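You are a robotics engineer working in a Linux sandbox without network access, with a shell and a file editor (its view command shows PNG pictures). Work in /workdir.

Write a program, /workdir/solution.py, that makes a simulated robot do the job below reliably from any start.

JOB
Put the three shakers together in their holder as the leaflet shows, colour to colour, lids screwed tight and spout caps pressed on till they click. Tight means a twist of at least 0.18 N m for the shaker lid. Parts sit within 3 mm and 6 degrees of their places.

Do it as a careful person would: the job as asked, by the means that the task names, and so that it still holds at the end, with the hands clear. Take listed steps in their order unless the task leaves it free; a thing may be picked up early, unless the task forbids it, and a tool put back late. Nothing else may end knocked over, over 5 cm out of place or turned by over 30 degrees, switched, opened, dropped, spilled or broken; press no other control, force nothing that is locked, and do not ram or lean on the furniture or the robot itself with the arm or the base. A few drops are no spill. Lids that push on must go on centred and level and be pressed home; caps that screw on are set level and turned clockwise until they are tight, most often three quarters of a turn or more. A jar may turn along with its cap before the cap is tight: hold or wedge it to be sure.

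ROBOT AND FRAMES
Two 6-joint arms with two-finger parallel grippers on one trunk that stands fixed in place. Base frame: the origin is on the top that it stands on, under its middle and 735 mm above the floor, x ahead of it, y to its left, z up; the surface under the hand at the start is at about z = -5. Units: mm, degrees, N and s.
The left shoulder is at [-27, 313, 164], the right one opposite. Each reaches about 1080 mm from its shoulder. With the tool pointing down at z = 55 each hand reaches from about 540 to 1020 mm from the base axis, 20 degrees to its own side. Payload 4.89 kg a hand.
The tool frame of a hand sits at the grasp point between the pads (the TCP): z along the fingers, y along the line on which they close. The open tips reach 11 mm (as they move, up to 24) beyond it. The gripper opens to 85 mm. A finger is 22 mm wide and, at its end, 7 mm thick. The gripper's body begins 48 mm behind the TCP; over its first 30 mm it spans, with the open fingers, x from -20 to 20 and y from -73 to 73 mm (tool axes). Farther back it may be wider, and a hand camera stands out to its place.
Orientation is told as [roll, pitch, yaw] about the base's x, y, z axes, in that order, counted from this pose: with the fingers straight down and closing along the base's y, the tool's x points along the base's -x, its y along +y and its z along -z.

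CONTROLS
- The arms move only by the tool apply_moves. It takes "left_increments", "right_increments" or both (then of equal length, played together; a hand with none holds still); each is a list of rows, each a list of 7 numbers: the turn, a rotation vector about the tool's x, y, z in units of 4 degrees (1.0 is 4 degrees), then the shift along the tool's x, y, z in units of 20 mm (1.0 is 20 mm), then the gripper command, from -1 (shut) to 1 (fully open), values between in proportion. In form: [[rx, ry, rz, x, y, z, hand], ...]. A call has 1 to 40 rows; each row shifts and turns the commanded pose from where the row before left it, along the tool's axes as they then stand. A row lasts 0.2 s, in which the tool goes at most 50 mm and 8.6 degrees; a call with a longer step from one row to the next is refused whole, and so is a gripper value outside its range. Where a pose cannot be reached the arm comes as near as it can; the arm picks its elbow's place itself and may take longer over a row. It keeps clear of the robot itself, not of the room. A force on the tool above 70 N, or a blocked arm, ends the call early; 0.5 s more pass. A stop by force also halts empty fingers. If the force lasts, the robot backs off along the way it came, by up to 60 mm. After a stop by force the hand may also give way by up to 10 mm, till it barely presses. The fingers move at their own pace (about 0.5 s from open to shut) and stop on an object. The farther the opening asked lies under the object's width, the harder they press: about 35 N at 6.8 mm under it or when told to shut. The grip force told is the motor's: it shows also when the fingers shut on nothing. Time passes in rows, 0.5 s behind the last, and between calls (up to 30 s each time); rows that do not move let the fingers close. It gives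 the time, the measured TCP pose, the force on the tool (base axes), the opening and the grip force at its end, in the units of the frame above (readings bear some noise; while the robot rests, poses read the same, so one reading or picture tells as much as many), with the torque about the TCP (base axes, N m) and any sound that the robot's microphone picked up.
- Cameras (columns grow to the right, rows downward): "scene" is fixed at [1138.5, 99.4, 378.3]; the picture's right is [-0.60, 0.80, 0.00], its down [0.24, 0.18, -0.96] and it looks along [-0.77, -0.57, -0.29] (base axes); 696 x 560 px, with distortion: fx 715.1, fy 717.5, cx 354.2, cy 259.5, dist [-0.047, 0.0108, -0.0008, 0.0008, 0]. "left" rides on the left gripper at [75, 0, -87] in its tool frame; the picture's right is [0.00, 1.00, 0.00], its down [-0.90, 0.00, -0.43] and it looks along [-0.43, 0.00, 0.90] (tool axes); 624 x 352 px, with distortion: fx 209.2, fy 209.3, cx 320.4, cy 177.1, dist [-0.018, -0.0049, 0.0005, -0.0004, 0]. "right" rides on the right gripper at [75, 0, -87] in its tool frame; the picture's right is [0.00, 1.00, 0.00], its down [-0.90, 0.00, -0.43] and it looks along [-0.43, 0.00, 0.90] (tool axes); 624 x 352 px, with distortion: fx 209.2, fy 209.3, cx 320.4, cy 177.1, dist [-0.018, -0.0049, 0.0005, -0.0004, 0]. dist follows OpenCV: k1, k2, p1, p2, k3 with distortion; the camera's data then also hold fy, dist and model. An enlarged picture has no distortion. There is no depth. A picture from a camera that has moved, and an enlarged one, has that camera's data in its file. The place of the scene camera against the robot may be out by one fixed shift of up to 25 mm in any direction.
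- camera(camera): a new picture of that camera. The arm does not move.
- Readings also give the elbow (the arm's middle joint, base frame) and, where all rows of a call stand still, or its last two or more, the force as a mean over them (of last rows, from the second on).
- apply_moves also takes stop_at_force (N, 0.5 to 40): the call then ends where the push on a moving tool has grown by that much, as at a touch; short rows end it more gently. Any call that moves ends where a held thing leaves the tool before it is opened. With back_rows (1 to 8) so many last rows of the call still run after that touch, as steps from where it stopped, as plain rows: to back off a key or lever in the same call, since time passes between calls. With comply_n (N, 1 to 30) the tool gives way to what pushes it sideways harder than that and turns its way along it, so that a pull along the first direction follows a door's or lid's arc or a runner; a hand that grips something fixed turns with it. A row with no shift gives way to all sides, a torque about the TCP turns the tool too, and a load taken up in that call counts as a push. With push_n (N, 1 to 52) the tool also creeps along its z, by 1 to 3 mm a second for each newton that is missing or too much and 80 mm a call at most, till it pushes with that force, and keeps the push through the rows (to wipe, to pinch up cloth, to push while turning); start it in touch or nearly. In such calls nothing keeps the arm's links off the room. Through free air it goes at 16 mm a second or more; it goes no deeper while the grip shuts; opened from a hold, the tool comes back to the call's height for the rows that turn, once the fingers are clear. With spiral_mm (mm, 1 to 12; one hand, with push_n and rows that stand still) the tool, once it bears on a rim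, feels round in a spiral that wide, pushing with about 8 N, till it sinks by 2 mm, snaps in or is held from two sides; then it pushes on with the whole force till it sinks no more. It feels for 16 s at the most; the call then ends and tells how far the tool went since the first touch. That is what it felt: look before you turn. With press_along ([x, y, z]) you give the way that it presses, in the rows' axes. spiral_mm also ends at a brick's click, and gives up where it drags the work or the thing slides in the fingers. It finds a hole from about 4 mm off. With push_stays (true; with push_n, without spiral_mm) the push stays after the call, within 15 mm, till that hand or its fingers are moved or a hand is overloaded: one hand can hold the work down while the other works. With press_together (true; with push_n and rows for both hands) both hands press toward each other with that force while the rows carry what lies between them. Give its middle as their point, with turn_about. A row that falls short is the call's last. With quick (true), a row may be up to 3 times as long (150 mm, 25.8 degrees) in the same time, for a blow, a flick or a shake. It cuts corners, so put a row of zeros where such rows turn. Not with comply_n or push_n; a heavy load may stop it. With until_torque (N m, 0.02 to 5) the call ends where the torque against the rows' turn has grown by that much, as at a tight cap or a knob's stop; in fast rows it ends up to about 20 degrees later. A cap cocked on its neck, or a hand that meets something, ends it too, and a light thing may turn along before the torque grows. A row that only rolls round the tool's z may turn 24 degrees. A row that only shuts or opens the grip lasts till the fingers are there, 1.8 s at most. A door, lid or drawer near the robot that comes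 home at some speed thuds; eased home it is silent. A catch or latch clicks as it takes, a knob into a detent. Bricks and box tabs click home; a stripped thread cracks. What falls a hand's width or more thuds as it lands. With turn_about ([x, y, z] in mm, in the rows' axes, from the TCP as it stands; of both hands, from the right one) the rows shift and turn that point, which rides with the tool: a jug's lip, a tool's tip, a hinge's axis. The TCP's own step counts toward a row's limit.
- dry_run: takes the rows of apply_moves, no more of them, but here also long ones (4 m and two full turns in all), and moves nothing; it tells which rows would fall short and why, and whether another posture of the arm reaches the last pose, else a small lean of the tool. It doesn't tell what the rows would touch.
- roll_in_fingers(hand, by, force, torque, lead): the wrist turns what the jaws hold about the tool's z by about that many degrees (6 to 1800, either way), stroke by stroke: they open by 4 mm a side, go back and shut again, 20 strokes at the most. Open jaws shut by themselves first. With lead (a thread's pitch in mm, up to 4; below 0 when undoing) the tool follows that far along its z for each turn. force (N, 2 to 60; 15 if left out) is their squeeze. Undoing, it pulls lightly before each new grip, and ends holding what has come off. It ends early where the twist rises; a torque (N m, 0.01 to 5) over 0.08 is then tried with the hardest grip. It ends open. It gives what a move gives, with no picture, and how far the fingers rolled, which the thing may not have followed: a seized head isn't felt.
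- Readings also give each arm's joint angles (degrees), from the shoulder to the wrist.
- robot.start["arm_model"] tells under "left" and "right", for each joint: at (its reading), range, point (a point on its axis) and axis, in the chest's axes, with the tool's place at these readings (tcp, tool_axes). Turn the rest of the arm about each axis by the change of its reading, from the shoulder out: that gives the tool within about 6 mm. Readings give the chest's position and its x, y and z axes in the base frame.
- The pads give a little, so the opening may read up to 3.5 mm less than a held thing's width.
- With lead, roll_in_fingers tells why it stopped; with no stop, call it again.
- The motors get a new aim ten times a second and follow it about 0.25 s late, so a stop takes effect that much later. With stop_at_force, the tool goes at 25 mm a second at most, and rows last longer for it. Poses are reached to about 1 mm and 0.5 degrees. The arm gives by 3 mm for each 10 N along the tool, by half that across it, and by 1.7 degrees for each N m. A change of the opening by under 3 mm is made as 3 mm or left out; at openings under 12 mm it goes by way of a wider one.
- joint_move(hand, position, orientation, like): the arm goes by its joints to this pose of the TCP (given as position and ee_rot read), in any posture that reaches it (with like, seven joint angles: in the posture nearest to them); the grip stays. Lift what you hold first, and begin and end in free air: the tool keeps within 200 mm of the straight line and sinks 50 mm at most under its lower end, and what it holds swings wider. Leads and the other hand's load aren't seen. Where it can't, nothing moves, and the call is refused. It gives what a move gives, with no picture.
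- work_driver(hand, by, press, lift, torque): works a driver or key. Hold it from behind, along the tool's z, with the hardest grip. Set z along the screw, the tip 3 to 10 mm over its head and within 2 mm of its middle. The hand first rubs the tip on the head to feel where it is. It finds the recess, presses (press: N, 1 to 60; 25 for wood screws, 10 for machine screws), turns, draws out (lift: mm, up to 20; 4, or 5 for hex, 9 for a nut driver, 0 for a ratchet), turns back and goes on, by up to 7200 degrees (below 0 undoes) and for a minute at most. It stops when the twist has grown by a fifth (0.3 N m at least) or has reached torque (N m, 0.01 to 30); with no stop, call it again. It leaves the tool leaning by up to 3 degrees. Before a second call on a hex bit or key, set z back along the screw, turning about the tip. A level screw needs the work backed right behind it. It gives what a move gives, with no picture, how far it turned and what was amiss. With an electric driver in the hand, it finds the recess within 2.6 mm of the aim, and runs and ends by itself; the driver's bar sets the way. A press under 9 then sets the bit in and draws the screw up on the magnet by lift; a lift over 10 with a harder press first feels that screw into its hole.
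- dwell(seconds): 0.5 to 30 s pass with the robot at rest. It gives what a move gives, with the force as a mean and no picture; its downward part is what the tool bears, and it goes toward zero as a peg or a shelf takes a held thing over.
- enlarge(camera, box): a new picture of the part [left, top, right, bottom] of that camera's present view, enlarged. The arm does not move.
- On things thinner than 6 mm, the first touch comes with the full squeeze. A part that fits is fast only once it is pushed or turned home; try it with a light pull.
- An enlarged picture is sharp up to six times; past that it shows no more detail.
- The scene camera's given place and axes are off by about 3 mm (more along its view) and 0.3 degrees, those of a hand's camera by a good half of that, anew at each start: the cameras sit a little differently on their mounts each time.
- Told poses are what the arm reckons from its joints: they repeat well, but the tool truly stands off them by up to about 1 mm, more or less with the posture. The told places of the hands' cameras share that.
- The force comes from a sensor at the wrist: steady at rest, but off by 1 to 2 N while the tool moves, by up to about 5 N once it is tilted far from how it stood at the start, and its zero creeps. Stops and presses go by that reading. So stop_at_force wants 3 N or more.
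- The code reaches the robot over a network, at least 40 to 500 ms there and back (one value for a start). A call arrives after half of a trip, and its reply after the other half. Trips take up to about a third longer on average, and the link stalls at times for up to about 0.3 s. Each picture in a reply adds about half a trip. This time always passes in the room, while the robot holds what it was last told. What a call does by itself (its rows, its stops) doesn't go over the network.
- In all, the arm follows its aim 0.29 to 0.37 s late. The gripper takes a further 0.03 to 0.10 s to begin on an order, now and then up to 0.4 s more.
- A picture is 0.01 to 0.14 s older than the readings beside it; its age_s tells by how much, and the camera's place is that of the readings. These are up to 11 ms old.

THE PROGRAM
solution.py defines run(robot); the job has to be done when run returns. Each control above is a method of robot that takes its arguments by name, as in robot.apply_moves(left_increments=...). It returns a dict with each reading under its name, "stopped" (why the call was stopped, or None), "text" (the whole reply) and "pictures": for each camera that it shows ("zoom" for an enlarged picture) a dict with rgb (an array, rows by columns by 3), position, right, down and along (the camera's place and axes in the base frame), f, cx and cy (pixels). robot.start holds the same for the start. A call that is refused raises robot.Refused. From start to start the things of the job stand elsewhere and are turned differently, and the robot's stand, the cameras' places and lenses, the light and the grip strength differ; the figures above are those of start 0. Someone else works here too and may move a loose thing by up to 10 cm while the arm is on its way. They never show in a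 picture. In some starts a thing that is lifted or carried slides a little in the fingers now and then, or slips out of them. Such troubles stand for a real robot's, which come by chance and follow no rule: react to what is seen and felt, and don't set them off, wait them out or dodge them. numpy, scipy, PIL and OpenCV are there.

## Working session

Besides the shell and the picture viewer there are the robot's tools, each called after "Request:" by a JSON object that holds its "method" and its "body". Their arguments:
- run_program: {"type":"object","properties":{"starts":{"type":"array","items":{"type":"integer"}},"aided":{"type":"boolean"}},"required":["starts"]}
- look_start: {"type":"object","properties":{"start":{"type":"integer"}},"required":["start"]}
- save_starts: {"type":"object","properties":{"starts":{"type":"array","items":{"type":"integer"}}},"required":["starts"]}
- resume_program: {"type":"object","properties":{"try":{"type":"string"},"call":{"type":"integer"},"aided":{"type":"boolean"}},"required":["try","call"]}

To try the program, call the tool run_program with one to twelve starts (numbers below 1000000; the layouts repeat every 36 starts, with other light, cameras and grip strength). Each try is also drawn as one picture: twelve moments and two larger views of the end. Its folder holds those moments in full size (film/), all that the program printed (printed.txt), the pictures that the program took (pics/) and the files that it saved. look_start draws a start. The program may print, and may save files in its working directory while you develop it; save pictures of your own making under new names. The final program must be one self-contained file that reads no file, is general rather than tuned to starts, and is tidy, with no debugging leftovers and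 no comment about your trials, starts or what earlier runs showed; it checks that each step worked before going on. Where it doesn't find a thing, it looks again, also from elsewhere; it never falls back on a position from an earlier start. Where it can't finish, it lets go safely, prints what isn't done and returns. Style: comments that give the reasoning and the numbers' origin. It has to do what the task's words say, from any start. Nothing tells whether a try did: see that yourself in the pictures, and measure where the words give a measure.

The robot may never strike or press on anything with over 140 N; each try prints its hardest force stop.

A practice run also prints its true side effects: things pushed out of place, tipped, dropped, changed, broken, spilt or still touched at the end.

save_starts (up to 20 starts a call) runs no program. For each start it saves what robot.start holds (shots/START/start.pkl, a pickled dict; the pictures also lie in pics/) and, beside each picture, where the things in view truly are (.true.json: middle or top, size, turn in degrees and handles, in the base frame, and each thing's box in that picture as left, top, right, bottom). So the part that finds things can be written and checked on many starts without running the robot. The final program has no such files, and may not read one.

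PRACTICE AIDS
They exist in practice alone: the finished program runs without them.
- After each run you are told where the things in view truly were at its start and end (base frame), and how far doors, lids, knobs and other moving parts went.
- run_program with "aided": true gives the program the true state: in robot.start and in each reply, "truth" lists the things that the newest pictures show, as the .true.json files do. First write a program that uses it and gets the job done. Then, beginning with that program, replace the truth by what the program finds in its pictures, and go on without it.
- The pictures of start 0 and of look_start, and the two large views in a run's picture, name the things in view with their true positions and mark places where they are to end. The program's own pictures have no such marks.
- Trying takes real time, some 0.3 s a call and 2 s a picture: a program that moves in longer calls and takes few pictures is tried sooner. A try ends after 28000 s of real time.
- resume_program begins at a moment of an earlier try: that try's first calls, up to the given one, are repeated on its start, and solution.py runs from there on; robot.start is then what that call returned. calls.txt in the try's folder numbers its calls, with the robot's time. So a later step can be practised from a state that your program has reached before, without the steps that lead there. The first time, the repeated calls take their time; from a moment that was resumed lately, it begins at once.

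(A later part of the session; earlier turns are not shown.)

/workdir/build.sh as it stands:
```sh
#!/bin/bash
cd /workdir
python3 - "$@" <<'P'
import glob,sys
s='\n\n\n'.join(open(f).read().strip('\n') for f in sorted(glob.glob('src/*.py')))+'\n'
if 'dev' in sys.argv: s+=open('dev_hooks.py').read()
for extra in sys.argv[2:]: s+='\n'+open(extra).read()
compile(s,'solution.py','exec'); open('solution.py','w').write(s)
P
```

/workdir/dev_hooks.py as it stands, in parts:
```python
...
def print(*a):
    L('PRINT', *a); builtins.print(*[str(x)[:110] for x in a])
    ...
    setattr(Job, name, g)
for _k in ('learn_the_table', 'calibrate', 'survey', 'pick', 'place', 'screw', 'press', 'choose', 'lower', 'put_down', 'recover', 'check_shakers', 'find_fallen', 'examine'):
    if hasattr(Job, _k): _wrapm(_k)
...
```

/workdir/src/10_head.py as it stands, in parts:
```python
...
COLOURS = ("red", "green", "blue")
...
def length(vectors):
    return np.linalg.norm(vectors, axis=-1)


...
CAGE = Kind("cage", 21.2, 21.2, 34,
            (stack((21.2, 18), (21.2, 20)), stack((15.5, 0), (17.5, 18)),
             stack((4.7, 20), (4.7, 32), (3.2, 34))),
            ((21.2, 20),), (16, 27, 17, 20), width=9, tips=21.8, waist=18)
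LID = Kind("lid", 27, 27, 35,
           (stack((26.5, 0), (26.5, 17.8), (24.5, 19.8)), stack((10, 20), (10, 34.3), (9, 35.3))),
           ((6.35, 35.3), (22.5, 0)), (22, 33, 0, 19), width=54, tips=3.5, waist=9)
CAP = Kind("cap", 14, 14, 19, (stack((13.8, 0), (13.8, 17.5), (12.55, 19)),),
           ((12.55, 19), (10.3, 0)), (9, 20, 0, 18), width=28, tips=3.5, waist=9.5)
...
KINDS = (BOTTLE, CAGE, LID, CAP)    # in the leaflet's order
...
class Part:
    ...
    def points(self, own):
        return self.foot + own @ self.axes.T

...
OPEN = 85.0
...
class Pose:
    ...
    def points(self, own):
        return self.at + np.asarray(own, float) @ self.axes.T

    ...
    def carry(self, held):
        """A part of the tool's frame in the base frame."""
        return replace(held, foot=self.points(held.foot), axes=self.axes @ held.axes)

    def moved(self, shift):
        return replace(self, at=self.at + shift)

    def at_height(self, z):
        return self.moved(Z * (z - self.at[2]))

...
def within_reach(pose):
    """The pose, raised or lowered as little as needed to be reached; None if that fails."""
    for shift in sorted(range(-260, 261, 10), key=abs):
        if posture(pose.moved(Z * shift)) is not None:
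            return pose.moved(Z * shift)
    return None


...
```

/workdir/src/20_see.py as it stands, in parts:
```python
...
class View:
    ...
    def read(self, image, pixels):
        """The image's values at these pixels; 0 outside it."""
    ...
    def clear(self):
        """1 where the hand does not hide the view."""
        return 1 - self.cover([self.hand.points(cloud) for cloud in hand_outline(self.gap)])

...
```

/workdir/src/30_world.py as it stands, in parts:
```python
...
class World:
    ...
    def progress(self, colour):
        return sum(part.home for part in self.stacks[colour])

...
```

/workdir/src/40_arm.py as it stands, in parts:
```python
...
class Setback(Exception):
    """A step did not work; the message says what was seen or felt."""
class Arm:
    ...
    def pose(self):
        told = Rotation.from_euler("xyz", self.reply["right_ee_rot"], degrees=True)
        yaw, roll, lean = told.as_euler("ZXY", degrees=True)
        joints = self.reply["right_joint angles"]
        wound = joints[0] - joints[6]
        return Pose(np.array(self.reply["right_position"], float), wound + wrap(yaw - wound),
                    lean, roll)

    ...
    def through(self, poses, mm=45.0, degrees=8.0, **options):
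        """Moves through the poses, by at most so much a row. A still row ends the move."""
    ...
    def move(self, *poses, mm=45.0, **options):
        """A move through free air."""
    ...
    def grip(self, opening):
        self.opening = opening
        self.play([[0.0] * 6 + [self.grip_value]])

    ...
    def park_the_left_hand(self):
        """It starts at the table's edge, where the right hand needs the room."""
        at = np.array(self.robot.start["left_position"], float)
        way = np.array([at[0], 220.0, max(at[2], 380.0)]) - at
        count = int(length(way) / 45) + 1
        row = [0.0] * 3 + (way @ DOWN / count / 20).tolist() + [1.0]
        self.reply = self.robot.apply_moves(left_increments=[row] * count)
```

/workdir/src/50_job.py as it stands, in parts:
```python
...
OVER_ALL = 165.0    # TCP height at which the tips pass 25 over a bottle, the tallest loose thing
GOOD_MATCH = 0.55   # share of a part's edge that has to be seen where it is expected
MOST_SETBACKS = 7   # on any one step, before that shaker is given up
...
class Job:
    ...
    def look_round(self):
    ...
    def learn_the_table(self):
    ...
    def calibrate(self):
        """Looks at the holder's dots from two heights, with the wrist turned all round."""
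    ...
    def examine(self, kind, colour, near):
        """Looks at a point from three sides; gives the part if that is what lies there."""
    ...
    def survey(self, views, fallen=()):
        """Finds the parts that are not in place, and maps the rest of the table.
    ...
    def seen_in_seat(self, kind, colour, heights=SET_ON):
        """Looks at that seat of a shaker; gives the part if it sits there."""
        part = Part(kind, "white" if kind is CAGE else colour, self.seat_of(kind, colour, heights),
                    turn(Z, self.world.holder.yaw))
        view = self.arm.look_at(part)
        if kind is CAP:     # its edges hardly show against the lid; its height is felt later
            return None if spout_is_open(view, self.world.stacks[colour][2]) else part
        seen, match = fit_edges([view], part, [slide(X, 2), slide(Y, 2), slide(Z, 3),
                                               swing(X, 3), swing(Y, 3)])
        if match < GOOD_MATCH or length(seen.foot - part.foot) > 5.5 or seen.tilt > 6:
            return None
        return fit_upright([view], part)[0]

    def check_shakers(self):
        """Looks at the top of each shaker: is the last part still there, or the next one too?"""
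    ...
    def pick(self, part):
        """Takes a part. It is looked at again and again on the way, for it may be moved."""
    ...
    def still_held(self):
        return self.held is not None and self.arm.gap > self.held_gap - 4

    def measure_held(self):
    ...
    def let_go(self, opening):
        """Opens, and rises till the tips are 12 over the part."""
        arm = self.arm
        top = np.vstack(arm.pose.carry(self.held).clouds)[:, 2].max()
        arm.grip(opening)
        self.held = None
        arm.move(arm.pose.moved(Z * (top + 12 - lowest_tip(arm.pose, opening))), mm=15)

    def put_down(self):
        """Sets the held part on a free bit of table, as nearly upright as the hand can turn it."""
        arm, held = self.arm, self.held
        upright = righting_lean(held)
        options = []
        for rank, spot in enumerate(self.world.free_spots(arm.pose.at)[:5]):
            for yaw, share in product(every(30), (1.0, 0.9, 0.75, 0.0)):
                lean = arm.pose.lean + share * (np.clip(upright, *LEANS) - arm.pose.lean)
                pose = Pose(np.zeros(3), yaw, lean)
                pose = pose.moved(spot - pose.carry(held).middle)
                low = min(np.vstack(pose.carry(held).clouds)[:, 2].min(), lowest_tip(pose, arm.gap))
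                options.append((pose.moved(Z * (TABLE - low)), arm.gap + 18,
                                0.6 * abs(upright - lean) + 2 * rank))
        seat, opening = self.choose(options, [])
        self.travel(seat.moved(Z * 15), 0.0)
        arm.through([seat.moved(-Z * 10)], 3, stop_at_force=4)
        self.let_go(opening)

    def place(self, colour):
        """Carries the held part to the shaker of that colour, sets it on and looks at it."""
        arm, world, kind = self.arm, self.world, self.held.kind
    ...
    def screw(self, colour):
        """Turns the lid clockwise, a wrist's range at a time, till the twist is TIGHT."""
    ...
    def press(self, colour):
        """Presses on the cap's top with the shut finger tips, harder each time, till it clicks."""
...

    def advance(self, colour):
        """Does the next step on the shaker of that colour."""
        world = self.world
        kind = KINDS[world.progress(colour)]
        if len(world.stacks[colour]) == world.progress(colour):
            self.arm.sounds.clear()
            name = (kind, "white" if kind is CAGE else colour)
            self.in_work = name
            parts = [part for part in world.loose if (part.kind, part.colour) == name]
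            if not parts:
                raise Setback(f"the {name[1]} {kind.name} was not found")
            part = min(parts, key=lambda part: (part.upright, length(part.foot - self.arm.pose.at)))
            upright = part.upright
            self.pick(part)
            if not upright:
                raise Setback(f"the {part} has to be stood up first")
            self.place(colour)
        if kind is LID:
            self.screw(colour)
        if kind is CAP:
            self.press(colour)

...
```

View /workdir/runs/017_start39/film.png

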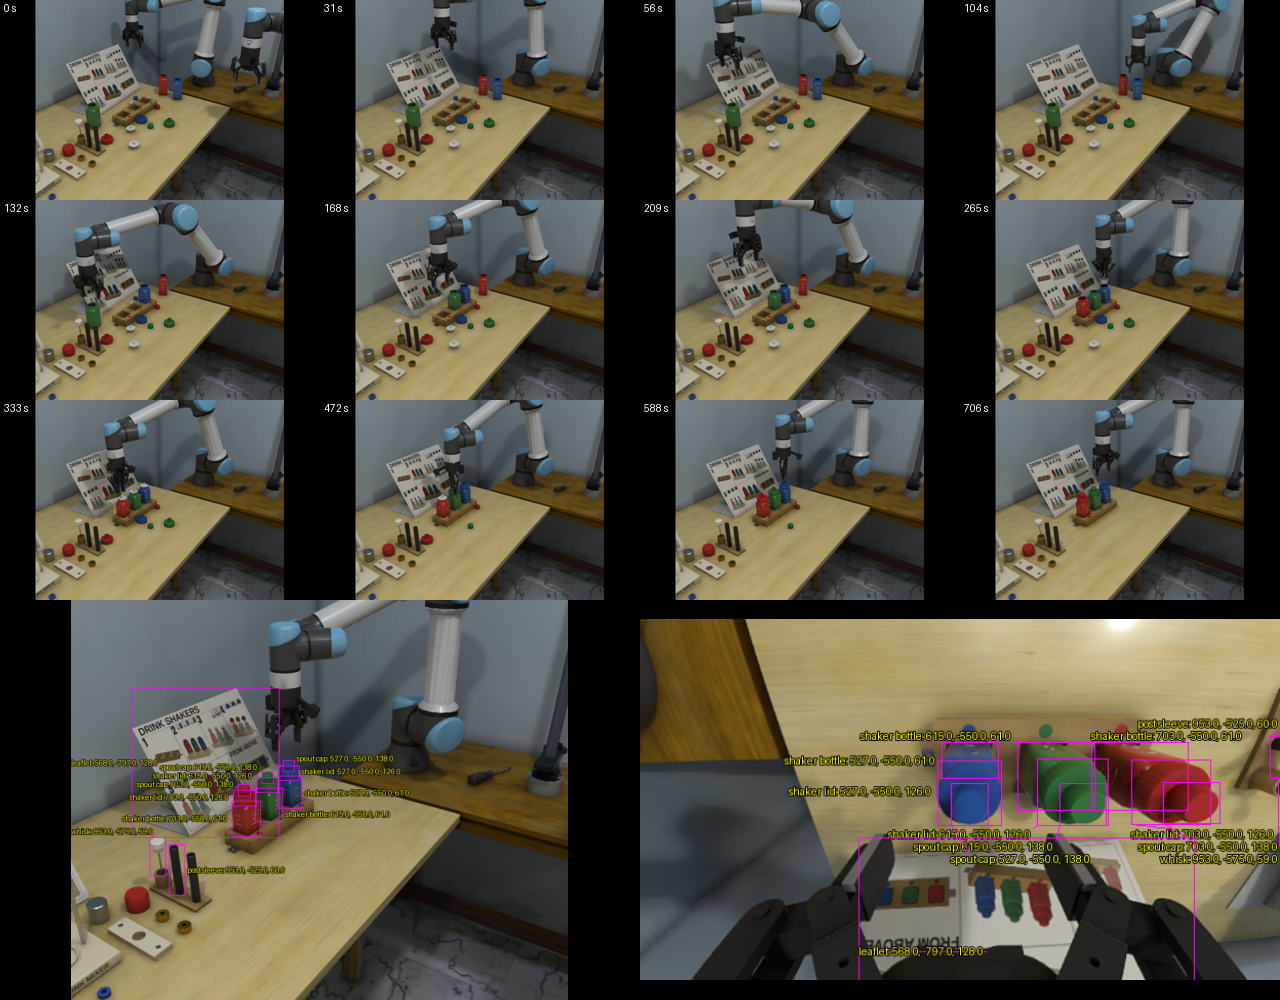

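```bash
cd /workdir && ls runs/017_start38 | grep -v '^ov' | head -20; grep -h spout runs/017_*/log.txt | awk '{printf "%s ", $NF}'; echo; grep -n -A24 ' screw ' runs/017_start38/log.txt | head -34 | cut -c1-190; grep -n -A10 ' press ' runs/017_start38/log.txt | head -14 | cut -c1-190; grep -h 'loose' runs/017_*/log.txt; tail -12 runs/017_start38/log.txt
```

```text
calls.txt
clutter24.npy
film
film.png
fits.pkl
log.txt
pics
printed.txt
solution.py
1.01 1.00 1.02 0.77 0.94 1.07 1.06 0.78 1.02 0.77 0.96 1.09 1.01 0.99 0.85 0.80 0.99 1.08 
156: 318.7 screw blue
157- 330.3     mv 6 stop_a=6 [ 478.4 -549.4  136.5] [132.6  -0.1   0.3] F [1.3, 1.0, 0.5] Tz 0.01 gap 68.8 
158- 333.2     mv 1  [ 478.2 -549.4  136.8] [133.1   0.1  -0.1] F [1.1, 0.5, 0.5] Tz 0.0 gap 53.5 
159- 341.8     mv 39 push_n=6 until_=0.12 [ 478.4 -549.9  134.1] [-179.     0.    -0.1] F [-0.6, 1.2, 4.7] Tz 0.03 gap 53.5 
160- 343.3     mv 1  [ 478.4 -549.9  134. ] [-179.1    0.    -0.1] F [0.7, 0.5, -0.1] Tz 0.0 gap 68.8 
161- 350.4     mv 1  [ 477.9 -549.   134.2] [132.9   0.   -0.2] F [0.1, 1.0, 2.5] Tz -0.02 gap 53.5 
162- 359.1     mv 40 push_n=6 until_=0.12 [ 478.3 -550.6  132.8] [-27.   -0.2  -0.1] F [0.7, -1.5, 7.1] Tz 0.03 gap 53.5 
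163- 363.5     mv 39 push_n=6 until_=0.12 [ 477.9 -550.5  132.3] [-95.9  -0.3   0. ] F [1.0, 0.6, -0.2] Tz -0.01 gap 53.5 stopped in row 20 : the torque grew by the amount asked
164- 366.9     mv 2  [ 477.5 -550.7  132.5] [-99.   -0.2  -0.1] F [0.7, -0.8, 0.0] Tz 0.33 gap 53.5 
165- 368.0     mv 1  [ 477.5 -550.7  132.4] [-99.5  -0.2  -0.1] F [1.1, 0.7, 0.1] Tz -0.01 gap 68.8 
166- 369.7   see[74] seen_in_seat blue lid foot [ 477.1 -550.2  108.4] d [-0.4  0.2  0.7] tilt 0.4 m 0.82
167- 369.7   see[75] seen_in_seat blue lid foot [ 477.  -550.7  107.7] d [-0.6 -0.3  0. ] tilt 0.0 m 0.81
168- 369.7 pick green lid
169- 369.7   chose [ 613.  -469.4   20.4] [-90. -10.   0.] 72 room 15.2
170- 373.3   see[76] measure green lid foot [ 615.9 -471.8   -5. ] d [ 2.9 -0.8  0. ] tilt 0.0 m 1.00
171- 378.6     mv 22 stop_a=6 [ 615.2 -470.5   63. ] [-90. -10.   0.] F [0.9, 0.0, 0.2] Tz -0.03 gap 72.8 
172- 378.6   see[77] measure green lid foot [ 615.6 -471.6   -5. ] d [-0.3  0.2  0. ] tilt 0.0 m 0.96
173- 381.5     mv 10 stop_a=6 [ 615.1 -470.    19.9] [-90. -10.   0.] F [1.2, 0.7, 0.3] Tz -0.03 gap 72.8 
174- 381.5   see[78] measure green lid foot [ 615.8 -471.4   -5. ] d [0.1 0.2 0. ] tilt 0.0 m 1.00
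175- 383.4     mv 1  [ 615.2 -470.    20. ] [-90. -10.   0.] F [0.7, 0.7, 0.3] Tz -0.02 gap 54.0 
176- 383.4   see[79] pick green lid foot [ 614.7 -471.5   -5. ] d [-1.1 -0.1  0. ] tilt 0.0 m 0.99
177- 383.4 place green
178- 383.4   chose [ 566.6 -550.8  137.7] [-120.1  -10.     0. ] 68 room 17.8
179- 383.4   route 5 foot z [113, 153, 153] cpu 0.0
180- 387.1   see[80] measure_held green lid foot [ 565.8 -505.8  152.1] d [0.2 0.3 0.2] tilt 0.9 m 0.84
--
186: 395.7 screw green
187- 407.3     mv 5 stop_a=6 [ 565.3 -551.3  136.3] [138.8   0.    0. ] F [0.9, 0.2, 0.4] Tz 0.0 gap 68.0 
188- 410.2     mv 1  [ 565.2 -551.2  136.7] [138.8   0.    0. ] F [0.5, 0.0, 0.6] Tz -0.01 gap 54.0 
189- 419.1     mv 39 push_n=6 until_=0.12 [ 565.1 -550.7  134. ] [-173.1    0.3    0.1] F [1.5, 2.0, 7.6] Tz 0.01 gap 54.0 
190- 420.7     mv 1  [ 565.  -550.6  134. ] [-173.2    0.2    0.1] F [0.7, 0.8, 0.0] Tz -0.01 gap 68.8 
191- 428.9     mv 1  [ 565.3 -551.3  134.3] [138.4   0.   -0.2] F [0.3, 0.4, 0.0] Tz -0.01 gap 53.5 
192- 437.6     mv 40 push_n=6 until_=0.12 [ 565.4 -550.8  133.1] [-21.3   0.1   0.2] F [0.1, 1.6, 5.5] Tz 0.03 gap 53.5 
193- 442.3     mv 39 push_n=6 until_=0.12 [ 565.3 -550.7  132.6] [-97.    0.3   0. ] F [0.7, 0.7, 1.1] Tz -0.01 gap 53.5 stopped in row 21 : the torque grew by the amount asked
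247: 556.8 press blue
248- 556.8   chose [ 477.  -550.7  172.7] [-90.   0.   0.] 0.0 room 51.3
249- 558.1     mv 1  [ 477.6 -551.1  181.4] [-89.9   0.6   0.2] F [-0.3, 0.3, -0.5] Tz -0.02 gap 0.0 
250- 564.2     mv 8 stop_a=4 [ 477.9 -551.   173.1] [-89.9  -0.1   0. ] F [1.1, 0.7, 0.6] Tz 0.01 gap 0.0 stopped in row 7 : the force on the tool changed by as much as was asked
251- 566.1     mv 6 push_n=20 [ 478.  -551.4  172.7] [-90.4   0.1   0.2] F [0.0, 1.3, 19.6] Tz 0.01 gap 0.0 
252- 568.1     mv 6 push_n=32 [ 477.9 -551.3  171.5] [-90.3  -0.1   0.3] F [-4.8, 2.1, 32.1] Tz 0.0 gap 0.0  heard: snap
253- 569.6 pick green cap
254- 569.6   chose [ 714.9 -355.2   22.1] [-105.    0.    0.] 46 room 19.7
255- 574.1   see[100] measure green cap foot [ 717.4 -355.8   -5. ] d [ 2.6 -0.6  0. ] tilt 0.0 m 0.86
256- 580.0     mv 25 stop_a=6 [ 717.2 -356.5   47. ] [-105.    -0.2    0.1] F [0.4, 0.3, 0.3] Tz 0.01 gap 46.0 
257- 580.0   see[101] measure green cap foot [ 717.5 -356.    -5. ] d [ 0.  -0.2  0. ] tilt 0.0 m 0.84
--
270: 596.3 press green
271- 596.3   chose [ 564.8 -550.6  172.7] [-105.    0.    0.] 0.0 room 49.8
  88.7   loose 12 clutter 21380
 390.4   loose 7 clutter 20799
  77.2   loose 12 clutter 11968
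  75.9   loose 12 clutter 8099
 209.3   loose 10 clutter 8096
 639.5     mv 1  [ 653.5 -550.8  182.6] [-105.5   -0.6    0.1] F [0.5, 0.6, -0.4] Tz -0.03 gap 0.0 
 644.5     mv 8 stop_a=4 [ 652.7 -550.8  173.1] [-105.     0.1    0.2] F [0.6, 0.7, 1.2] Tz 0.01 gap 0.0 stopped in row 6 : the force on the tool changed by as much as was asked
 646.4     mv 6 push_n=20 [ 652.9 -550.8  172.7] [-105.     0.1    0.1] F [0.1, 1.1, 18.7] Tz 0.0 gap 0.0 
 648.3     mv 6 push_n=32 [ 652.5 -550.6  171.6] [-105.     0.1    0.2] F [-4.6, 2.3, 31.7] Tz 0.01 gap 0.0  heard: snap
 652.5     mv 1  [ 652.6 -550.7  204. ] [-105.     0.1   -0.4] F [0.4, 0.0, -0.6] Tz -0.02 gap 85.2 
 652.5 check_shakers
 654.9   spout[112] 0.77
 657.3   spout[113] 0.96
 659.8   spout[114] 1.09
 659.8   stacks [[True, True, True, True], [True, True, True, True], [True, True, True, True]]
 659.8 PRINT [4, 4, 4]
 659.8 END
```

```bash
cd /workdir && python3 - <<'P'
f='src/50_job.py'; s=open(f).read()
s=s.replace("""        if match < GOOD_MATCH or length(seen.foot - part.foot) > 5.5 or seen.tilt > 6:
            return None
""","""        # Judged by the top, for the foot is hidden
        off = length(seen.points(Z * kind.height) - part.points(Z * kind.height))
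        if match < GOOD_MATCH or off > 5 or seen.tilt > 6:
            return None
""")
a=s.index("    def advance(self, colour):")
s=s[:a]+'''    def stand_up(self, part):
        """Turns a fallen part upright, in as many goes as the hand's lean makes necessary."""
        for _ in range(4):
            if part.upright:
                return part
            self.pick(part)
            self.measure_held()
            spot = self.put_down()
            part = self.examine(part.kind, part.colour, spot)
            if part is None:
                break
            self.world.loose.append(part)
        raise Setback("a fallen part could not be stood up")

    def advance(self, colour):
        """Does the next step on the shaker of that colour."""
        world = self.world
        kind = KINDS[world.progress(colour)]
        if len(world.stacks[colour]) == world.progress(colour):
            self.arm.sounds.clear()
            self.in_work = name = (kind, "white" if kind is CAGE else colour)
            parts = [part for part in world.loose if (part.kind, part.colour) == name]
            if not parts:
                raise Setback(f"the {name[1]} {kind.name} was not found")
            self.pick(self.stand_up(min(parts, key=lambda p: length(p.foot - self.arm.pose.at))))
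            self.place(colour)
        if kind is LID:
            self.screw(colour)
        if kind is CAP:
            self.press(colour)

    def clear_the_hand(self):
        """Lets go safely of whatever is held, and rises."""
        arm = self.arm
        if self.still_held():
            self.put_down()
        self.held = None
        arm.move(within_reach(arm.pose.at_height(max(arm.pose.at[2], OVER_ALL + 40))))
        arm.grip(OPEN)

    def recover(self):
        """After a setback: empties the hand, and finds out anew where everything is."""
        self.clear_the_hand()
        self.check_shakers()
        self.survey(self.look_round(), [self.in_work] if self.in_work else [])

    def do_all(self):
        """Works through the leaflet's steps, each for all three shakers, and looks at the
        shakers after each step."""
        self.arm.park_the_left_hand()
        self.learn_the_table()
        self.calibrate()
        world, setbacks, unsure, checked = self.world, Counter(), False, 0
        while True:
            steps = [(world.progress(colour), colour) for colour in COLOURS]
            step = min((s for s in steps if setbacks[s] < MOST_SETBACKS), default=None)
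            if step is None or (step[0] == checked == len(KINDS) and not unsure):
                return
            try:
                if unsure:
                    self.recover()
                elif step[0] > checked:
                    self.check_shakers()
                    if steps != [(world.progress(colour), colour) for colour in COLOURS]:
                        raise Setback("the shakers are not as they were left")
                    checked = step[0]
                else:
                    self.advance(step[1])
                unsure = False
            except (Setback, self.arm.robot.Refused) as why:
                print(f"Setback: {why}")
                setbacks[step] += 1
                unsure = True

    def left_undone(self):
        if self.world is None:
            return ["nothing has been put together"]
        return [f"{colour} shaker: {', '.join(k.name for k in KINDS[self.world.progress(colour):])}"
                for colour in COLOURS if self.world.progress(colour) < len(KINDS)]


def run(robot):
    job = Job(robot)
    for stage in (job.do_all, job.clear_the_hand):
        try:
            stage()
        except (Setback, robot.Refused) as why:
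            print(f"Stopped: {why}")
    undone = job.left_undone()
    print("Not done: " + "; ".join(undone) if undone else "All three shakers are put together.")
'''
s=s.replace("""        arm.through([seat.moved(-Z * 10)], 3, stop_at_force=4)
        self.let_go(opening)
""","""        arm.through([seat.moved(-Z * 10)], 3, stop_at_force=4)
        spot = arm.pose.carry(held).middle
        self.let_go(opening)
        return spot
""")
open(f,'w').write(s)
f='dev_hooks.py'; s=open(f).read()
s=s.replace("'find_fallen', 'examine')","'find_fallen', 'examine')")
open(f,'w').write(s)
P
./build.sh dev
```

```text
(no output)
```

Request:
{"method": "run_program", "body": {"starts": [40,41,42,43,44,45,46,47,48,50,55,68]}}

```text
start 40: the program ran to its end; ended at 752 s after 444 calls; force stops 0; side effects: none; picture: runs/018_start40/film.png
truly, at the start (base frame, mm): shaker bottle middle [323.0, -406.0, 55.0], turned -121.0 degrees; mixing cage middle [580.0, -322.0, 12.0], turned 84.0 degrees; shaker bottle middle [712.0, -589.0, 55.0], turned 151.0 degrees; mixing cage middle [622.0, -395.0, 12.0], turned 178.0 degrees; shaker bottle middle [193.0, -488.0, 55.0], turned -130.0 degrees; mixing cage middle [302.0, -553.0, 12.0], turned 76.0 degrees; shaker lid middle [618.0, -247.0, 13.0], turned -66.0 degrees; spout cap middle [368.0, -298.0, 5.0], turned 133.0 degrees; shaker lid middle [525.0, -417.0, 13.0], turned 173.0 degrees; spout cap middle [751.0, -358.0, 5.0], turned 141.0 degrees; shaker lid middle [642.0, -478.0, 13.0], turned 157.0 degrees; spout cap middle [291.0, -321.0, 5.0], turned 106.0 degrees; leaflet middle [394.0, -720.0, 128.0], turned -178.0 degrees
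truly, at the end (base frame, mm): shaker bottle middle [553.0, -500.0, 61.0], turned -92.0 degrees; mixing cage middle [554.0, -500.0, 120.0], turned 83.0 degrees; shaker bottle middle [465.0, -500.0, 61.0], turned 178.0 degrees; mixing cage middle [465.0, -500.0, 120.0], turned 175.0 degrees; shaker bottle middle [377.0, -499.0, 61.0], turned -89.0 degrees; shaker lid middle [553.0, -500.0, 126.0], turned 80.0 degrees; spout cap middle [553.0, -500.0, 138.0], turned 135.0 degrees; shaker lid middle [465.0, -500.0, 126.0], turned -43.0 degrees; spout cap middle [465.0, -500.0, 138.0], turned 141.0 degrees; shaker lid middle [377.0, -499.0, 126.0], turned -25.0 degrees; spout cap middle [377.0, -499.0, 138.0], turned 107.0 degrees; leaflet middle [394.0, -720.0, 128.0], turned -178.0 degrees
All three shakers are put together.

start 41: the program ran to its end; ended at 1038 s after 538 calls; force stops 0; side effects: none; picture: runs/018_start41/film.png
truly, at the start (base frame, mm): shaker bottle middle [233.0, -583.0, 55.0], turned -167.0 degrees; mixing cage middle [418.0, -278.0, 12.0], turned -35.0 degrees; shaker bottle middle [616.0, -571.0, 55.0], turned -4.0 degrees; mixing cage middle [665.0, -364.0, 12.0], turned 136.0 degrees; shaker bottle middle [227.0, -402.0, 55.0], turned -177.0 degrees; mixing cage middle [408.0, -378.0, 12.0], turned 28.0 degrees; shaker lid middle [744.0, -531.0, 13.0], turned -74.0 degrees; spout cap middle [553.0, -349.0, 5.0], turned -34.0 degrees; shaker lid middle [304.0, -320.0, 13.0], turned 131.0 degrees; spout cap middle [798.0, -409.0, 5.0], turned 9.0 degrees; shaker lid middle [646.0, -240.0, 13.0], turned 140.0 degrees; spout cap middle [399.0, -571.0, 5.0], turned -148.0 degrees; leaflet middle [488.0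, -738.0, 128.0], turned -178.0 degrees
truly, at the end (base frame, mm): shaker bottle middle [603.0, -500.0, 61.0], turned 179.0 degrees; mixing cage middle [418.0, -278.0, 12.0], turned -35.0 degrees; shaker bottle middle [515.0, -500.0, 61.0], turned -1.0 degrees; mixing cage middle [603.0, -499.0, 120.0], turned 135.0 degrees; shaker bottle middle [197.0, -503.0, 23.0], turned -169.0 degrees; mixing cage middle [516.0, -501.0, 120.0], turned 28.0 degrees; shaker lid middle [603.0, -500.0, 125.0], turned 82.0 degrees; spout cap middle [603.0, -500.0, 138.0], turned -29.0 degrees; shaker lid middle [515.0, -500.0, 125.0], turned -43.0 degrees; spout cap middle [515.0, -500.0, 138.0], turned 10.0 degrees; shaker lid middle [646.0, -240.0, 13.0], turned 140.0 degrees; spout cap middle [399.0, -571.0, 5.0], turned -148.0 degrees; leaflet middle [488.0, -738.0, 128.0], turned -178.0 degrees
Setback: the blue bottle was not found
Setback: the hand has no room there
Setback: the hand has no room there
Setback: the hand has no room there
Setback: the hand has no room there
Setback: the hand has no room there
Setback: the hand has no room there
Not done: blue shaker: bottle, cage, lid, cap

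start 42: the program ran to its end; ended at 966 s after 474 calls; force stops 0; side effects: none; picture: runs/018_start42/film.png
truly, at the start (base frame, mm): shaker bottle middle [646.0, -389.0, 55.0], turned 14.0 degrees; mixing cage middle [722.0, -318.0, 12.0], turned -12.0 degrees; shaker bottle middle [843.0, -478.0, 55.0], turned 140.0 degrees; mixing cage middle [721.0, -235.0, 12.0], turned -40.0 degrees; shaker bottle middle [346.0, -541.0, 55.0], turned -4.0 degrees; mixing cage middle [325.0, -335.0, 12.0], turned -24.0 degrees; shaker lid middle [951.0, -365.0, 13.0], turned -90.0 degrees; spout cap middle [556.0, -429.0, 5.0], turned 10.0 degrees; shaker lid middle [561.0, -338.0, 13.0], turned 24.0 degrees; spout cap middle [566.0, -261.0, 5.0], turned 101.0 degrees; shaker lid middle [727.0, -403.0, 13.0], turned -92.0 degrees; spout cap middle [840.0, -404.0, 5.0], turned 163.0 degrees; leaflet middle [608.0, -751.0, 128.0], turned 162.0 degrees
truly, at the end (base frame, mm): shaker bottle middle [703.0, -500.0, 61.0], turned -2.0 degrees; shaker bottle middle [615.0, -500.0, 61.0], turned 88.0 degrees; mixing cage middle [703.0, -500.0, 120.0], turned -42.0 degrees; shaker bottle middle [527.0, -500.0, 61.0], turned -2.0 degrees; mixing cage middle [528.0, -500.0, 120.0], turned -27.0 degrees; shaker lid middle [703.0, -500.0, 126.0], turned 86.0 degrees; spout cap middle [703.0, -500.0, 138.0], turned 16.0 degrees; shaker lid middle [615.0, -500.0, 126.0], turned 170.0 degrees; spout cap middle [615.0, -500.0, 138.0], turned 101.0 degrees; shaker lid middle [527.0, -500.0, 125.0], turned 80.0 degrees; spout cap middle [527.0, -500.0, 138.0], turned 163.0 degrees; leaflet middle [608.0, -751.0, 128.0], turned 162.0 degrees
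Setback: the red cap is not where it was
All three shakers are put together.

start 43: the program ran to its end; ended at 696 s after 439 calls; force stops 0; side effects: none; picture: runs/018_start43/film.png
truly, at the start (base frame, mm): shaker bottle middle [269.0, -367.0, 55.0], turned -93.0 degrees; mixing cage middle [545.0, -415.0, 12.0], turned 65.0 degrees; shaker bottle middle [646.0, -508.0, 55.0], turned 81.0 degrees; mixing cage middle [477.0, -349.0, 12.0], turned -80.0 degrees; shaker bottle middle [271.0, -540.0, 55.0], turned -131.0 degrees; mixing cage middle [464.0, -560.0, 12.0], turned -67.0 degrees; shaker lid middle [640.0, -400.0, 13.0], turned 15.0 degrees; spout cap middle [348.0, -313.0, 5.0], turned -158.0 degrees; shaker lid middle [188.0, -577.0, 13.0], turned -5.0 degrees; spout cap middle [437.0, -420.0, 5.0], turned 34.0 degrees; shaker lid middle [649.0, -294.0, 13.0], turned 76.0 degrees; spout cap middle [329.0, -425.0, 5.0], turned 100.0 degrees; leaflet middle [514.0, -728.0, 128.0], turned 175.0 degrees
truly, at the end (base frame, mm): shaker bottle middle [553.0, -500.0, 61.0], turned -92.0 degrees; mixing cage middle [553.0, -499.0, 120.0], turned 64.0 degrees; shaker bottle middle [465.0, -500.0, 61.0], turned -2.0 degrees; mixing cage middle [466.0, -500.0, 120.0], turned -86.0 degrees; shaker bottle middle [377.0, -500.0, 61.0], turned -92.0 degrees; mixing cage middle [377.0, -499.0, 120.0], turned -70.0 degrees; shaker lid middle [553.0, -500.0, 125.0], turned 172.0 degrees; spout cap middle [553.0, -500.0, 138.0], turned -158.0 degrees; shaker lid middle [465.0, -500.0, 125.0], turned -166.0 degrees; spout cap middle [465.0, -500.0, 138.0], turned 34.0 degrees; shaker lid middle [377.0, -500.0, 125.0], turned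 -112.0 degrees; spout cap middle [377.0, -500.0, 138.0], turned 100.0 degrees; leaflet middle [514.0, -728.0, 128.0], turned 175.0 degrees; whisk middle [803.0, -525.0, 59.0], turned -180.0 degrees
All three shakers are put together.

start 44: the program ran to its end; ended at 780 s after 431 calls; force stops 0; side effects: none; picture: runs/018_start44/film.png
truly, at the start (base frame, mm): shaker bottle middle [367.0, -197.0, 55.0], turned -156.0 degrees; mixing cage middle [556.0, -293.0, 12.0], turned -23.0 degrees; shaker bottle middle [620.0, -553.0, 55.0], turned 148.0 degrees; mixing cage middle [471.0, -419.0, 12.0], turned 179.0 degrees; shaker bottle middle [348.0, -370.0, 55.0], turned 85.0 degrees; mixing cage middle [273.0, -559.0, 12.0], turned 64.0 degrees; shaker lid middle [647.0, -373.0, 13.0], turned 151.0 degrees; spout cap middle [745.0, -397.0, 5.0], turned -157.0 degrees; shaker lid middle [256.0, -445.0, 13.0], turned -143.0 degrees; spout cap middle [735.0, -512.0, 5.0], turned -29.0 degrees; shaker lid middle [755.0, -693.0, 13.0], turned -83.0 degrees; spout cap middle [498.0, -596.0, 5.0], turned -46.0 degrees; leaflet middle [483.0, -748.0, 128.0], turned -178.0 degrees
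truly, at the end (base frame, mm): shaker bottle middle [553.0, -500.0, 61.0], turned -92.0 degrees; mixing cage middle [553.0, -500.0, 120.0], turned -23.0 degrees; shaker bottle middle [465.0, -500.0, 61.0], turned 88.0 degrees; mixing cage middle [465.0, -500.0, 120.0], turned 180.0 degrees; shaker bottle middle [378.0, -500.0, 61.0], turned 89.0 degrees; mixing cage middle [377.0, -501.0, 120.0], turned 61.0 degrees; shaker lid middle [553.0, -500.0, 125.0], turned -5.0 degrees; spout cap middle [553.0, -500.0, 138.0], turned -158.0 degrees; shaker lid middle [465.0, -500.0, 126.0], turned 35.0 degrees; spout cap middle [465.0, -500.0, 138.0], turned -29.0 degrees; shaker lid middle [378.0, -500.0, 126.0], turned 93.0 degrees; spout cap middle [378.0, -500.0, 138.0], turned -45.0 degrees; leaflet middle [483.0, -748.0, 128.0], turned -178.0 degrees
All three shakers are put together.

start 45: the program ran to its end; ended at 1099 s after 645 calls; force stops 0; side effects: none; picture: runs/018_start45/film.png
truly, at the start (base frame, mm): shaker bottle middle [478.0, -378.0, 55.0], turned -168.0 degrees; mixing cage middle [363.0, -405.0, 12.0], turned 94.0 degrees; shaker bottle middle [720.0, -558.0, 55.0], turned 164.0 degrees; mixing cage middle [572.0, -405.0, 12.0], turned -155.0 degrees; shaker bottle middle [255.0, -505.0, 55.0], turned -88.0 degrees; mixing cage middle [293.0, -380.0, 12.0], turned 136.0 degrees; shaker lid middle [834.0, -444.0, 13.0], turned 72.0 degrees; spout cap middle [324.0, -575.0, 5.0], turned -7.0 degrees; shaker lid middle [394.0, -549.0, 13.0], turned -137.0 degrees; spout cap middle [667.0, -427.0, 5.0], turned 133.0 degrees; shaker lid middle [848.0, -338.0, 13.0], turned -90.0 degrees; spout cap middle [541.0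, -232.0, 5.0], turned 36.0 degrees; leaflet middle [561.0, -735.0, 128.0], turned -174.0 degrees
truly, at the end (base frame, mm): shaker bottle middle [653.0, -500.0, 61.0], turned 179.0 degrees; mixing cage middle [565.0, -500.0, 120.0], turned 90.0 degrees; shaker bottle middle [565.0, -500.0, 61.0], turned 88.0 degrees; mixing cage middle [477.0, -501.0, 120.0], turned -160.0 degrees; shaker bottle middle [477.0, -500.0, 61.0], turned -93.0 degrees; mixing cage middle [653.0, -500.0, 120.0], turned 135.0 degrees; shaker lid middle [653.0, -500.0, 126.0], turned -111.0 degrees; spout cap middle [653.0, -500.0, 138.0], turned -8.0 degrees; shaker lid middle [565.0, -500.0, 125.0], turned 35.0 degrees; spout cap middle [565.0, -500.0, 138.0], turned 133.0 degrees; shaker lid middle [477.0, -500.0, 126.0], turned 84.0 degrees; spout cap middle [541.0, -232.0, 5.0], turned 36.0 degrees; leaflet middle [561.0, -735.0, 128.0], turned -174.0 degrees
Setback: the blue cap did not click on
Setback: the blue cap did not click on
Setback: the blue cap did not click on
Setback: the blue cap did not click on
Setback: the blue cap did not click on
Setback: the blue cap did not click on
Setback: the blue cap did not click on
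Not done: blue shaker: cap

start 46: the program ran to its end; ended at 1990 s after 1083 calls; force stops 0; side effects: none; picture: runs/018_start46/film.png
truly, at the start (base frame, mm): shaker bottle middle [316.0, -603.0, 55.0], turned -91.0 degrees; mixing cage middle [786.0, -421.0, 12.0], turned -60.0 degrees; shaker bottle middle [789.0, -642.0, 55.0], turned -89.0 degrees; mixing cage middle [690.0, -409.0, 12.0], turned 18.0 degrees; shaker bottle middle [306.0, -487.0, 55.0], turned -73.0 degrees; mixing cage middle [405.0, -618.0, 12.0], turned 105.0 degrees; shaker lid middle [543.0, -436.0, 13.0], turned 154.0 degrees; spout cap middle [625.0, -324.0, 5.0], turned -17.0 degrees; shaker lid middle [317.0, -342.0, 13.0], turned -50.0 degrees; spout cap middle [715.0, -283.0, 5.0], turned 104.0 degrees; shaker lid middle [734.0, -550.0, 13.0], turned -173.0 degrees; spout cap middle [438.0, -363.0, 5.0], turned 91.0 degrees; leaflet middle [518.0, -764.0, 128.0], turned 178.0 degrees
truly, at the end (base frame, mm): shaker bottle middle [603.0, -550.0, 61.0], turned 178.0 degrees; mixing cage middle [603.0, -550.0, 120.0], turned -62.0 degrees; shaker bottle middle [515.0, -550.0, 61.0], turned -92.0 degrees; mixing cage middle [515.0, -550.0, 120.0], turned 16.0 degrees; shaker bottle middle [428.0, -550.0, 61.0], turned -89.0 degrees; mixing cage middle [428.0, -550.0, 120.0], turned 102.0 degrees; shaker lid middle [603.0, -550.0, 126.0], turned -45.0 degrees; spout cap middle [603.0, -550.0, 138.0], turned -17.0 degrees; shaker lid middle [515.0, -550.0, 126.0], turned 110.0 degrees; spout cap middle [515.0, -550.0, 138.0], turned 105.0 degrees; shaker lid middle [428.0, -550.0, 126.0], turned 4.0 degrees; spout cap middle [453.0, -418.0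, 5.0], turned 152.0 degrees; leaflet middle [518.0, -764.0, 128.0], turned 178.0 degrees; whisk middle [853.0, -575.0, 59.0], turned -180.0 degrees; post sleeve middle [853.0, -525.0, 60.0], turned -180.0 degrees
Setback: the arm fell short of its aim
Setback: the blue cap is not where it was
Setback: a move was stopped in row 7 (right hand): the held thing left the tool
Setback: the blue cap does not go into its seat
Setback: the blue cap does not go into its seat
Setback: the blue cap does not go into its seat
Setback: the blue cap does not go into its seat
Setback: a move was stopped in row 4 (right hand): the held thing left the tool
Not done: blue shaker: cap

start 47: the program ran to its end; ended at 778 s after 488 calls; force stops 0; side effects: none; picture: runs/018_start47/film.png
truly, at the start (base frame, mm): shaker bottle middle [381.0, -548.0, 55.0], turned -176.0 degrees; mixing cage middle [843.0, -450.0, 12.0], turned -90.0 degrees; shaker bottle middle [551.0, -270.0, 55.0], turned 149.0 degrees; mixing cage middle [772.0, -447.0, 12.0], turned 13.0 degrees; shaker bottle middle [333.0, -464.0, 55.0], turned 99.0 degrees; mixing cage middle [355.0, -382.0, 12.0], turned -75.0 degrees; shaker lid middle [842.0, -305.0, 13.0], turned 132.0 degrees; spout cap middle [500.0, -387.0, 5.0], turned 78.0 degrees; shaker lid middle [370.0, -302.0, 13.0], turned 163.0 degrees; spout cap middle [721.0, -362.0, 5.0], turned -88.0 degrees; shaker lid middle [734.0, -556.0, 13.0], turned 13.0 degrees; spout cap middle [623.0, -402.0, 5.0], turned -67.0 degrees; leaflet middle [581.0, -721.0, 128.0], turned -177.0 degrees
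truly, at the end (base frame, mm): shaker bottle middle [654.0, -499.0, 61.0], turned 179.0 degrees; mixing cage middle [653.0, -500.0, 120.0], turned -89.0 degrees; shaker bottle middle [565.0, -500.0, 61.0], turned 88.0 degrees; mixing cage middle [565.0, -500.0, 120.0], turned 5.0 degrees; shaker bottle middle [477.0, -500.0, 61.0], turned 88.0 degrees; mixing cage middle [478.0, -499.0, 120.0], turned -81.0 degrees; shaker lid middle [654.0, -499.0, 125.0], turned -24.0 degrees; spout cap middle [654.0, -499.0, 138.0], turned 78.0 degrees; shaker lid middle [565.0, -500.0, 125.0], turned -41.0 degrees; spout cap middle [565.0, -500.0, 138.0], turned -87.0 degrees; shaker lid middle [477.0, -500.0, 125.0], turned -174.0 degrees; spout cap middle [477.0, -500.0, 138.0], turned -60.0 degrees; leaflet middle [581.0, -721.0, 128.0], turned -177.0 degrees
Setback: the blue cap is not where it was
All three shakers are put together.

start 48: the program ran to its end; ended at 1394 s after 763 calls; force stops 0; side effects: none; picture: runs/018_start48/film.png
truly, at the start (base frame, mm): shaker bottle middle [284.0, -353.0, 55.0], turned -135.0 degrees; mixing cage middle [574.0, -345.0, 12.0], turned 113.0 degrees; shaker bottle middle [647.0, -227.0, 55.0], turned 165.0 degrees; mixing cage middle [784.0, -430.0, 12.0], turned -32.0 degrees; shaker bottle middle [431.0, -256.0, 55.0], turned 50.0 degrees; mixing cage middle [277.0, -479.0, 12.0], turned -25.0 degrees; shaker lid middle [786.0, -297.0, 13.0], turned -151.0 degrees; spout cap middle [554.0, -562.0, 5.0], turned 100.0 degrees; shaker lid middle [458.0, -360.0, 13.0], turned 58.0 degrees; spout cap middle [612.0, -563.0, 5.0], turned 66.0 degrees; shaker lid middle [777.0, -548.0, 13.0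], turned -75.0 degrees; spout cap middle [386.0, -461.0, 5.0], turned 47.0 degrees; leaflet middle [507.0, -713.0, 128.0], turned -178.0 degrees
truly, at the end (base frame, mm): shaker bottle middle [653.0, -500.0, 61.0], turned 178.0 degrees; mixing cage middle [477.0, -500.0, 120.0], turned 112.0 degrees; shaker bottle middle [565.0, -500.0, 61.0], turned 88.0 degrees; mixing cage middle [653.0, -500.0, 120.0], turned -34.0 degrees; shaker bottle middle [478.0, -500.0, 61.0], turned 89.0 degrees; shaker lid middle [653.0, -500.0, 126.0], turned 55.0 degrees; spout cap middle [554.0, -562.0, 5.0], turned 100.0 degrees; shaker lid middle [565.0, -500.0, 125.0], turned -161.0 degrees; spout cap middle [612.0, -563.0, 5.0], turned 66.0 degrees; shaker lid middle [478.0, -500.0, 126.0], turned 102.0 degrees; spout cap middle [478.0, -500.0, 138.0], turned 48.0 degrees; leaflet middle [507.0, -713.0, 128.0], turned -178.0 degrees; whisk middle [903.0, -525.0, 59.0], turned -180.0 degrees; post sleeve middle [903.0, -475.0, 60.0], turned -180.0 degrees
Setback: the hand has no room there
Setback: the hand has no room there
Setback: the hand has no room there
Setback: the hand has no room there
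Setback: the hand has no room there
Setback: the hand has no room there
Setback: the hand has no room there
Setback: the hand has no room there
Setback: the hand has no room there
Setback: the hand has no room there
Setback: the hand has no room there
Setback: the hand has no room there
Setback: the hand has no room there
Setback: the hand has no room there
Not done: red shaker: cap; green shaker: cap

start 50: the program ran to its end; ended at 1030 s after 606 calls; force stops 0; side effects: none; picture: runs/018_start50/film.png
truly, at the start (base frame, mm): shaker bottle middle [300.0, -273.0, 55.0], turned 53.0 degrees; mixing cage middle [554.0, -327.0, 12.0], turned 107.0 degrees; shaker bottle middle [729.0, -547.0, 55.0], turned 99.0 degrees; mixing cage middle [699.0, -320.0, 12.0], turned 2.0 degrees; shaker bottle middle [310.0, -562.0, 55.0], turned 82.0 degrees; mixing cage middle [421.0, -365.0, 12.0], turned 42.0 degrees; shaker lid middle [800.0, -441.0, 13.0], turned 95.0 degrees; spout cap middle [505.0, -559.0, 5.0], turned -43.0 degrees; shaker lid middle [375.0, -457.0, 13.0], turned -162.0 degrees; spout cap middle [659.0, -555.0, 5.0], turned 165.0 degrees; shaker lid middle [666.0, -408.0, 13.0], turned 52.0 degrees; spout cap middle [490.0, -424.0, 5.0], turned -66.0 degrees; leaflet middle [589.0, -730.0, 128.0], turned -169.0 degrees
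truly, at the end (base frame, mm): shaker bottle middle [653.0, -500.0, 61.0], turned -2.0 degrees; mixing cage middle [565.0, -499.0, 120.0], turned 100.0 degrees; shaker bottle middle [565.0, -500.0, 61.0], turned 87.0 degrees; shaker bottle middle [477.0, -500.0, 61.0], turned 88.0 degrees; mixing cage middle [477.0, -499.0, 120.0], turned 38.0 degrees; shaker lid middle [653.0, -500.0, 125.0], turned -63.0 degrees; spout cap middle [653.0, -500.0, 138.0], turned -43.0 degrees; shaker lid middle [565.0, -500.0, 126.0], turned 12.0 degrees; shaker lid middle [477.0, -500.0, 126.0], turned -134.0 degrees; spout cap middle [477.0, -500.0, 138.0], turned -66.0 degrees; leaflet middle [589.0, -730.0, 128.0], turned -169.0 degrees; whisk middle [903.0, -525.0, 59.0], turned -180.0 degrees; post sleeve middle [903.0, -475.0, 60.0], turned -180.0 degrees
Setback: the hand has no room there
Setback: the hand has no room there
Setback: the hand has no room there
Setback: the hand has no room there
Setback: the hand has no room there
Setback: the hand has no room there
Setback: the hand has no room there
Not done: green shaker: cap

start 55: the program ran to its end; ended at 1236 s after 616 calls; force stops 0; side effects: none; picture: runs/018_start55/film.png
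truly, at the start (base frame, mm): shaker bottle middle [477.0, -300.0, 55.0], turned 27.0 degrees; mixing cage middle [630.0, -379.0, 12.0], turned 15.0 degrees; shaker bottle middle [711.0, -514.0, 55.0], turned 95.0 degrees; mixing cage middle [747.0, -277.0, 12.0], turned 104.0 degrees; shaker bottle middle [244.0, -561.0, 55.0], turned 99.0 degrees; mixing cage middle [376.0, -310.0, 12.0], turned -26.0 degrees; shaker lid middle [553.0, -212.0, 13.0], turned 14.0 degrees; spout cap middle [516.0, -583.0, 5.0], turned -23.0 degrees; shaker lid middle [205.0, -449.0, 13.0], turned 139.0 degrees; spout cap middle [726.0, -440.0, 5.0], turned 151.0 degrees; shaker lid middle [577.0, -310.0, 13.0], turned -179.0 degrees; spout cap middle [406.0, -418.0, 5.0], turned -82.0 degrees; leaflet middle [530.0, -743.0, 128.0], turned 172.0 degrees; whisk middle [803.0, -525.0, 59.0], turned -180.0 degrees; post sleeve middle [803.0, -475.0, 60.0], turned -180.0 degrees; post sleeve middle [803.0, -425.0, 60.0], turned -180.0 degrees
truly, at the end (base frame, mm): shaker bottle middle [553.0, -500.0, 61.0], turned -2.0 degrees; mixing cage middle [466.0, -500.0, 120.0], turned 12.0 degrees; shaker bottle middle [465.0, -500.0, 61.0], turned 90.0 degrees; shaker bottle middle [377.0, -500.0, 61.0], turned 89.0 degrees; mixing cage middle [378.0, -499.0, 120.0], turned -27.0 degrees; shaker lid middle [553.0, -500.0, 126.0], turned -170.0 degrees; spout cap middle [553.0, -500.0, 138.0], turned -24.0 degrees; shaker lid middle [195.0, -520.0, 13.0], turned 138.0 degrees; spout cap middle [726.0, -440.0, 5.0], turned 151.0 degrees; shaker lid middle [377.0, -500.0, 125.0], turned -6.0 degrees; spout cap middle [377.0, -500.0, 138.0], turned -85.0 degrees; leaflet middle [530.0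, -743.0, 128.0], turned 172.0 degrees; whisk middle [803.0, -525.0, 59.0], turned -180.0 degrees; post sleeve middle [803.0, -475.0, 60.0], turned -180.0 degrees
Setback: the green lid is not where it was
Setback: a move was stopped in row 12 (right hand): the force on the tool changed by as much as was asked
Setback: a move was stopped in row 12 (right hand): the force on the tool changed by as much as was asked
Setback: a move was stopped in row 12 (right hand): the force on the tool changed by as much as was asked
Setback: a move was stopped in row 12 (right hand): the force on the tool changed by as much as was asked
Setback: a move was stopped in row 12 (right hand): the force on the tool changed by as much as was asked
Setback: a move was stopped in row 12 (right hand): the force on the tool changed by as much as was asked
Not done: green shaker: lid, cap

start 68: the program ran to its end; ended at 819 s after 461 calls; force stops 0; side effects: none; picture: runs/018_start68/film.png
truly, at the start (base frame, mm): shaker bottle middle [412.0, -395.0, 55.0], turned 70.0 degrees; mixing cage middle [422.0, -271.0, 12.0], turned -162.0 degrees; shaker bottle middle [665.0, -451.0, 55.0], turned -67.0 degrees; mixing cage middle [733.0, -585.0, 12.0], turned -176.0 degrees; shaker bottle middle [304.0, -538.0, 55.0], turned 179.0 degrees; mixing cage middle [236.0, -480.0, 12.0], turned 100.0 degrees; shaker lid middle [673.0, -344.0, 13.0], turned 14.0 degrees; spout cap middle [484.0, -434.0, 5.0], turned 179.0 degrees; shaker lid middle [282.0, -399.0, 13.0], turned 75.0 degrees; spout cap middle [707.0, -230.0, 5.0], turned -143.0 degrees; shaker lid middle [553.0, -390.0, 13.0], turned -22.0 degrees; spout cap middle [562.0, -265.0, 5.0], turned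 -21.0 degrees; leaflet middle [464.0, -705.0, 128.0], turned -178.0 degrees
truly, at the end (base frame, mm): shaker bottle middle [553.0, -500.0, 61.0], turned -2.0 degrees; mixing cage middle [465.0, -499.0, 120.0], turned -164.0 degrees; shaker bottle middle [466.0, -499.0, 61.0], turned -91.0 degrees; shaker bottle middle [377.0, -500.0, 61.0], turned 178.0 degrees; mixing cage middle [377.0, -501.0, 120.0], turned 98.0 degrees; shaker lid middle [553.0, -500.0, 126.0], turned -142.0 degrees; spout cap middle [553.0, -500.0, 138.0], turned 162.0 degrees; shaker lid middle [466.0, -499.0, 126.0], turned -110.0 degrees; spout cap middle [466.0, -499.0, 138.0], turned -143.0 degrees; shaker lid middle [377.0, -500.0, 126.0], turned 153.0 degrees; spout cap middle [377.0, -500.0, 138.0], turned -28.0 degrees; leaflet middle [464.0, -705.0, 128.0], turned -178.0 degrees
Setback: the blue cap is not where it was
All three shakers are put together.
```

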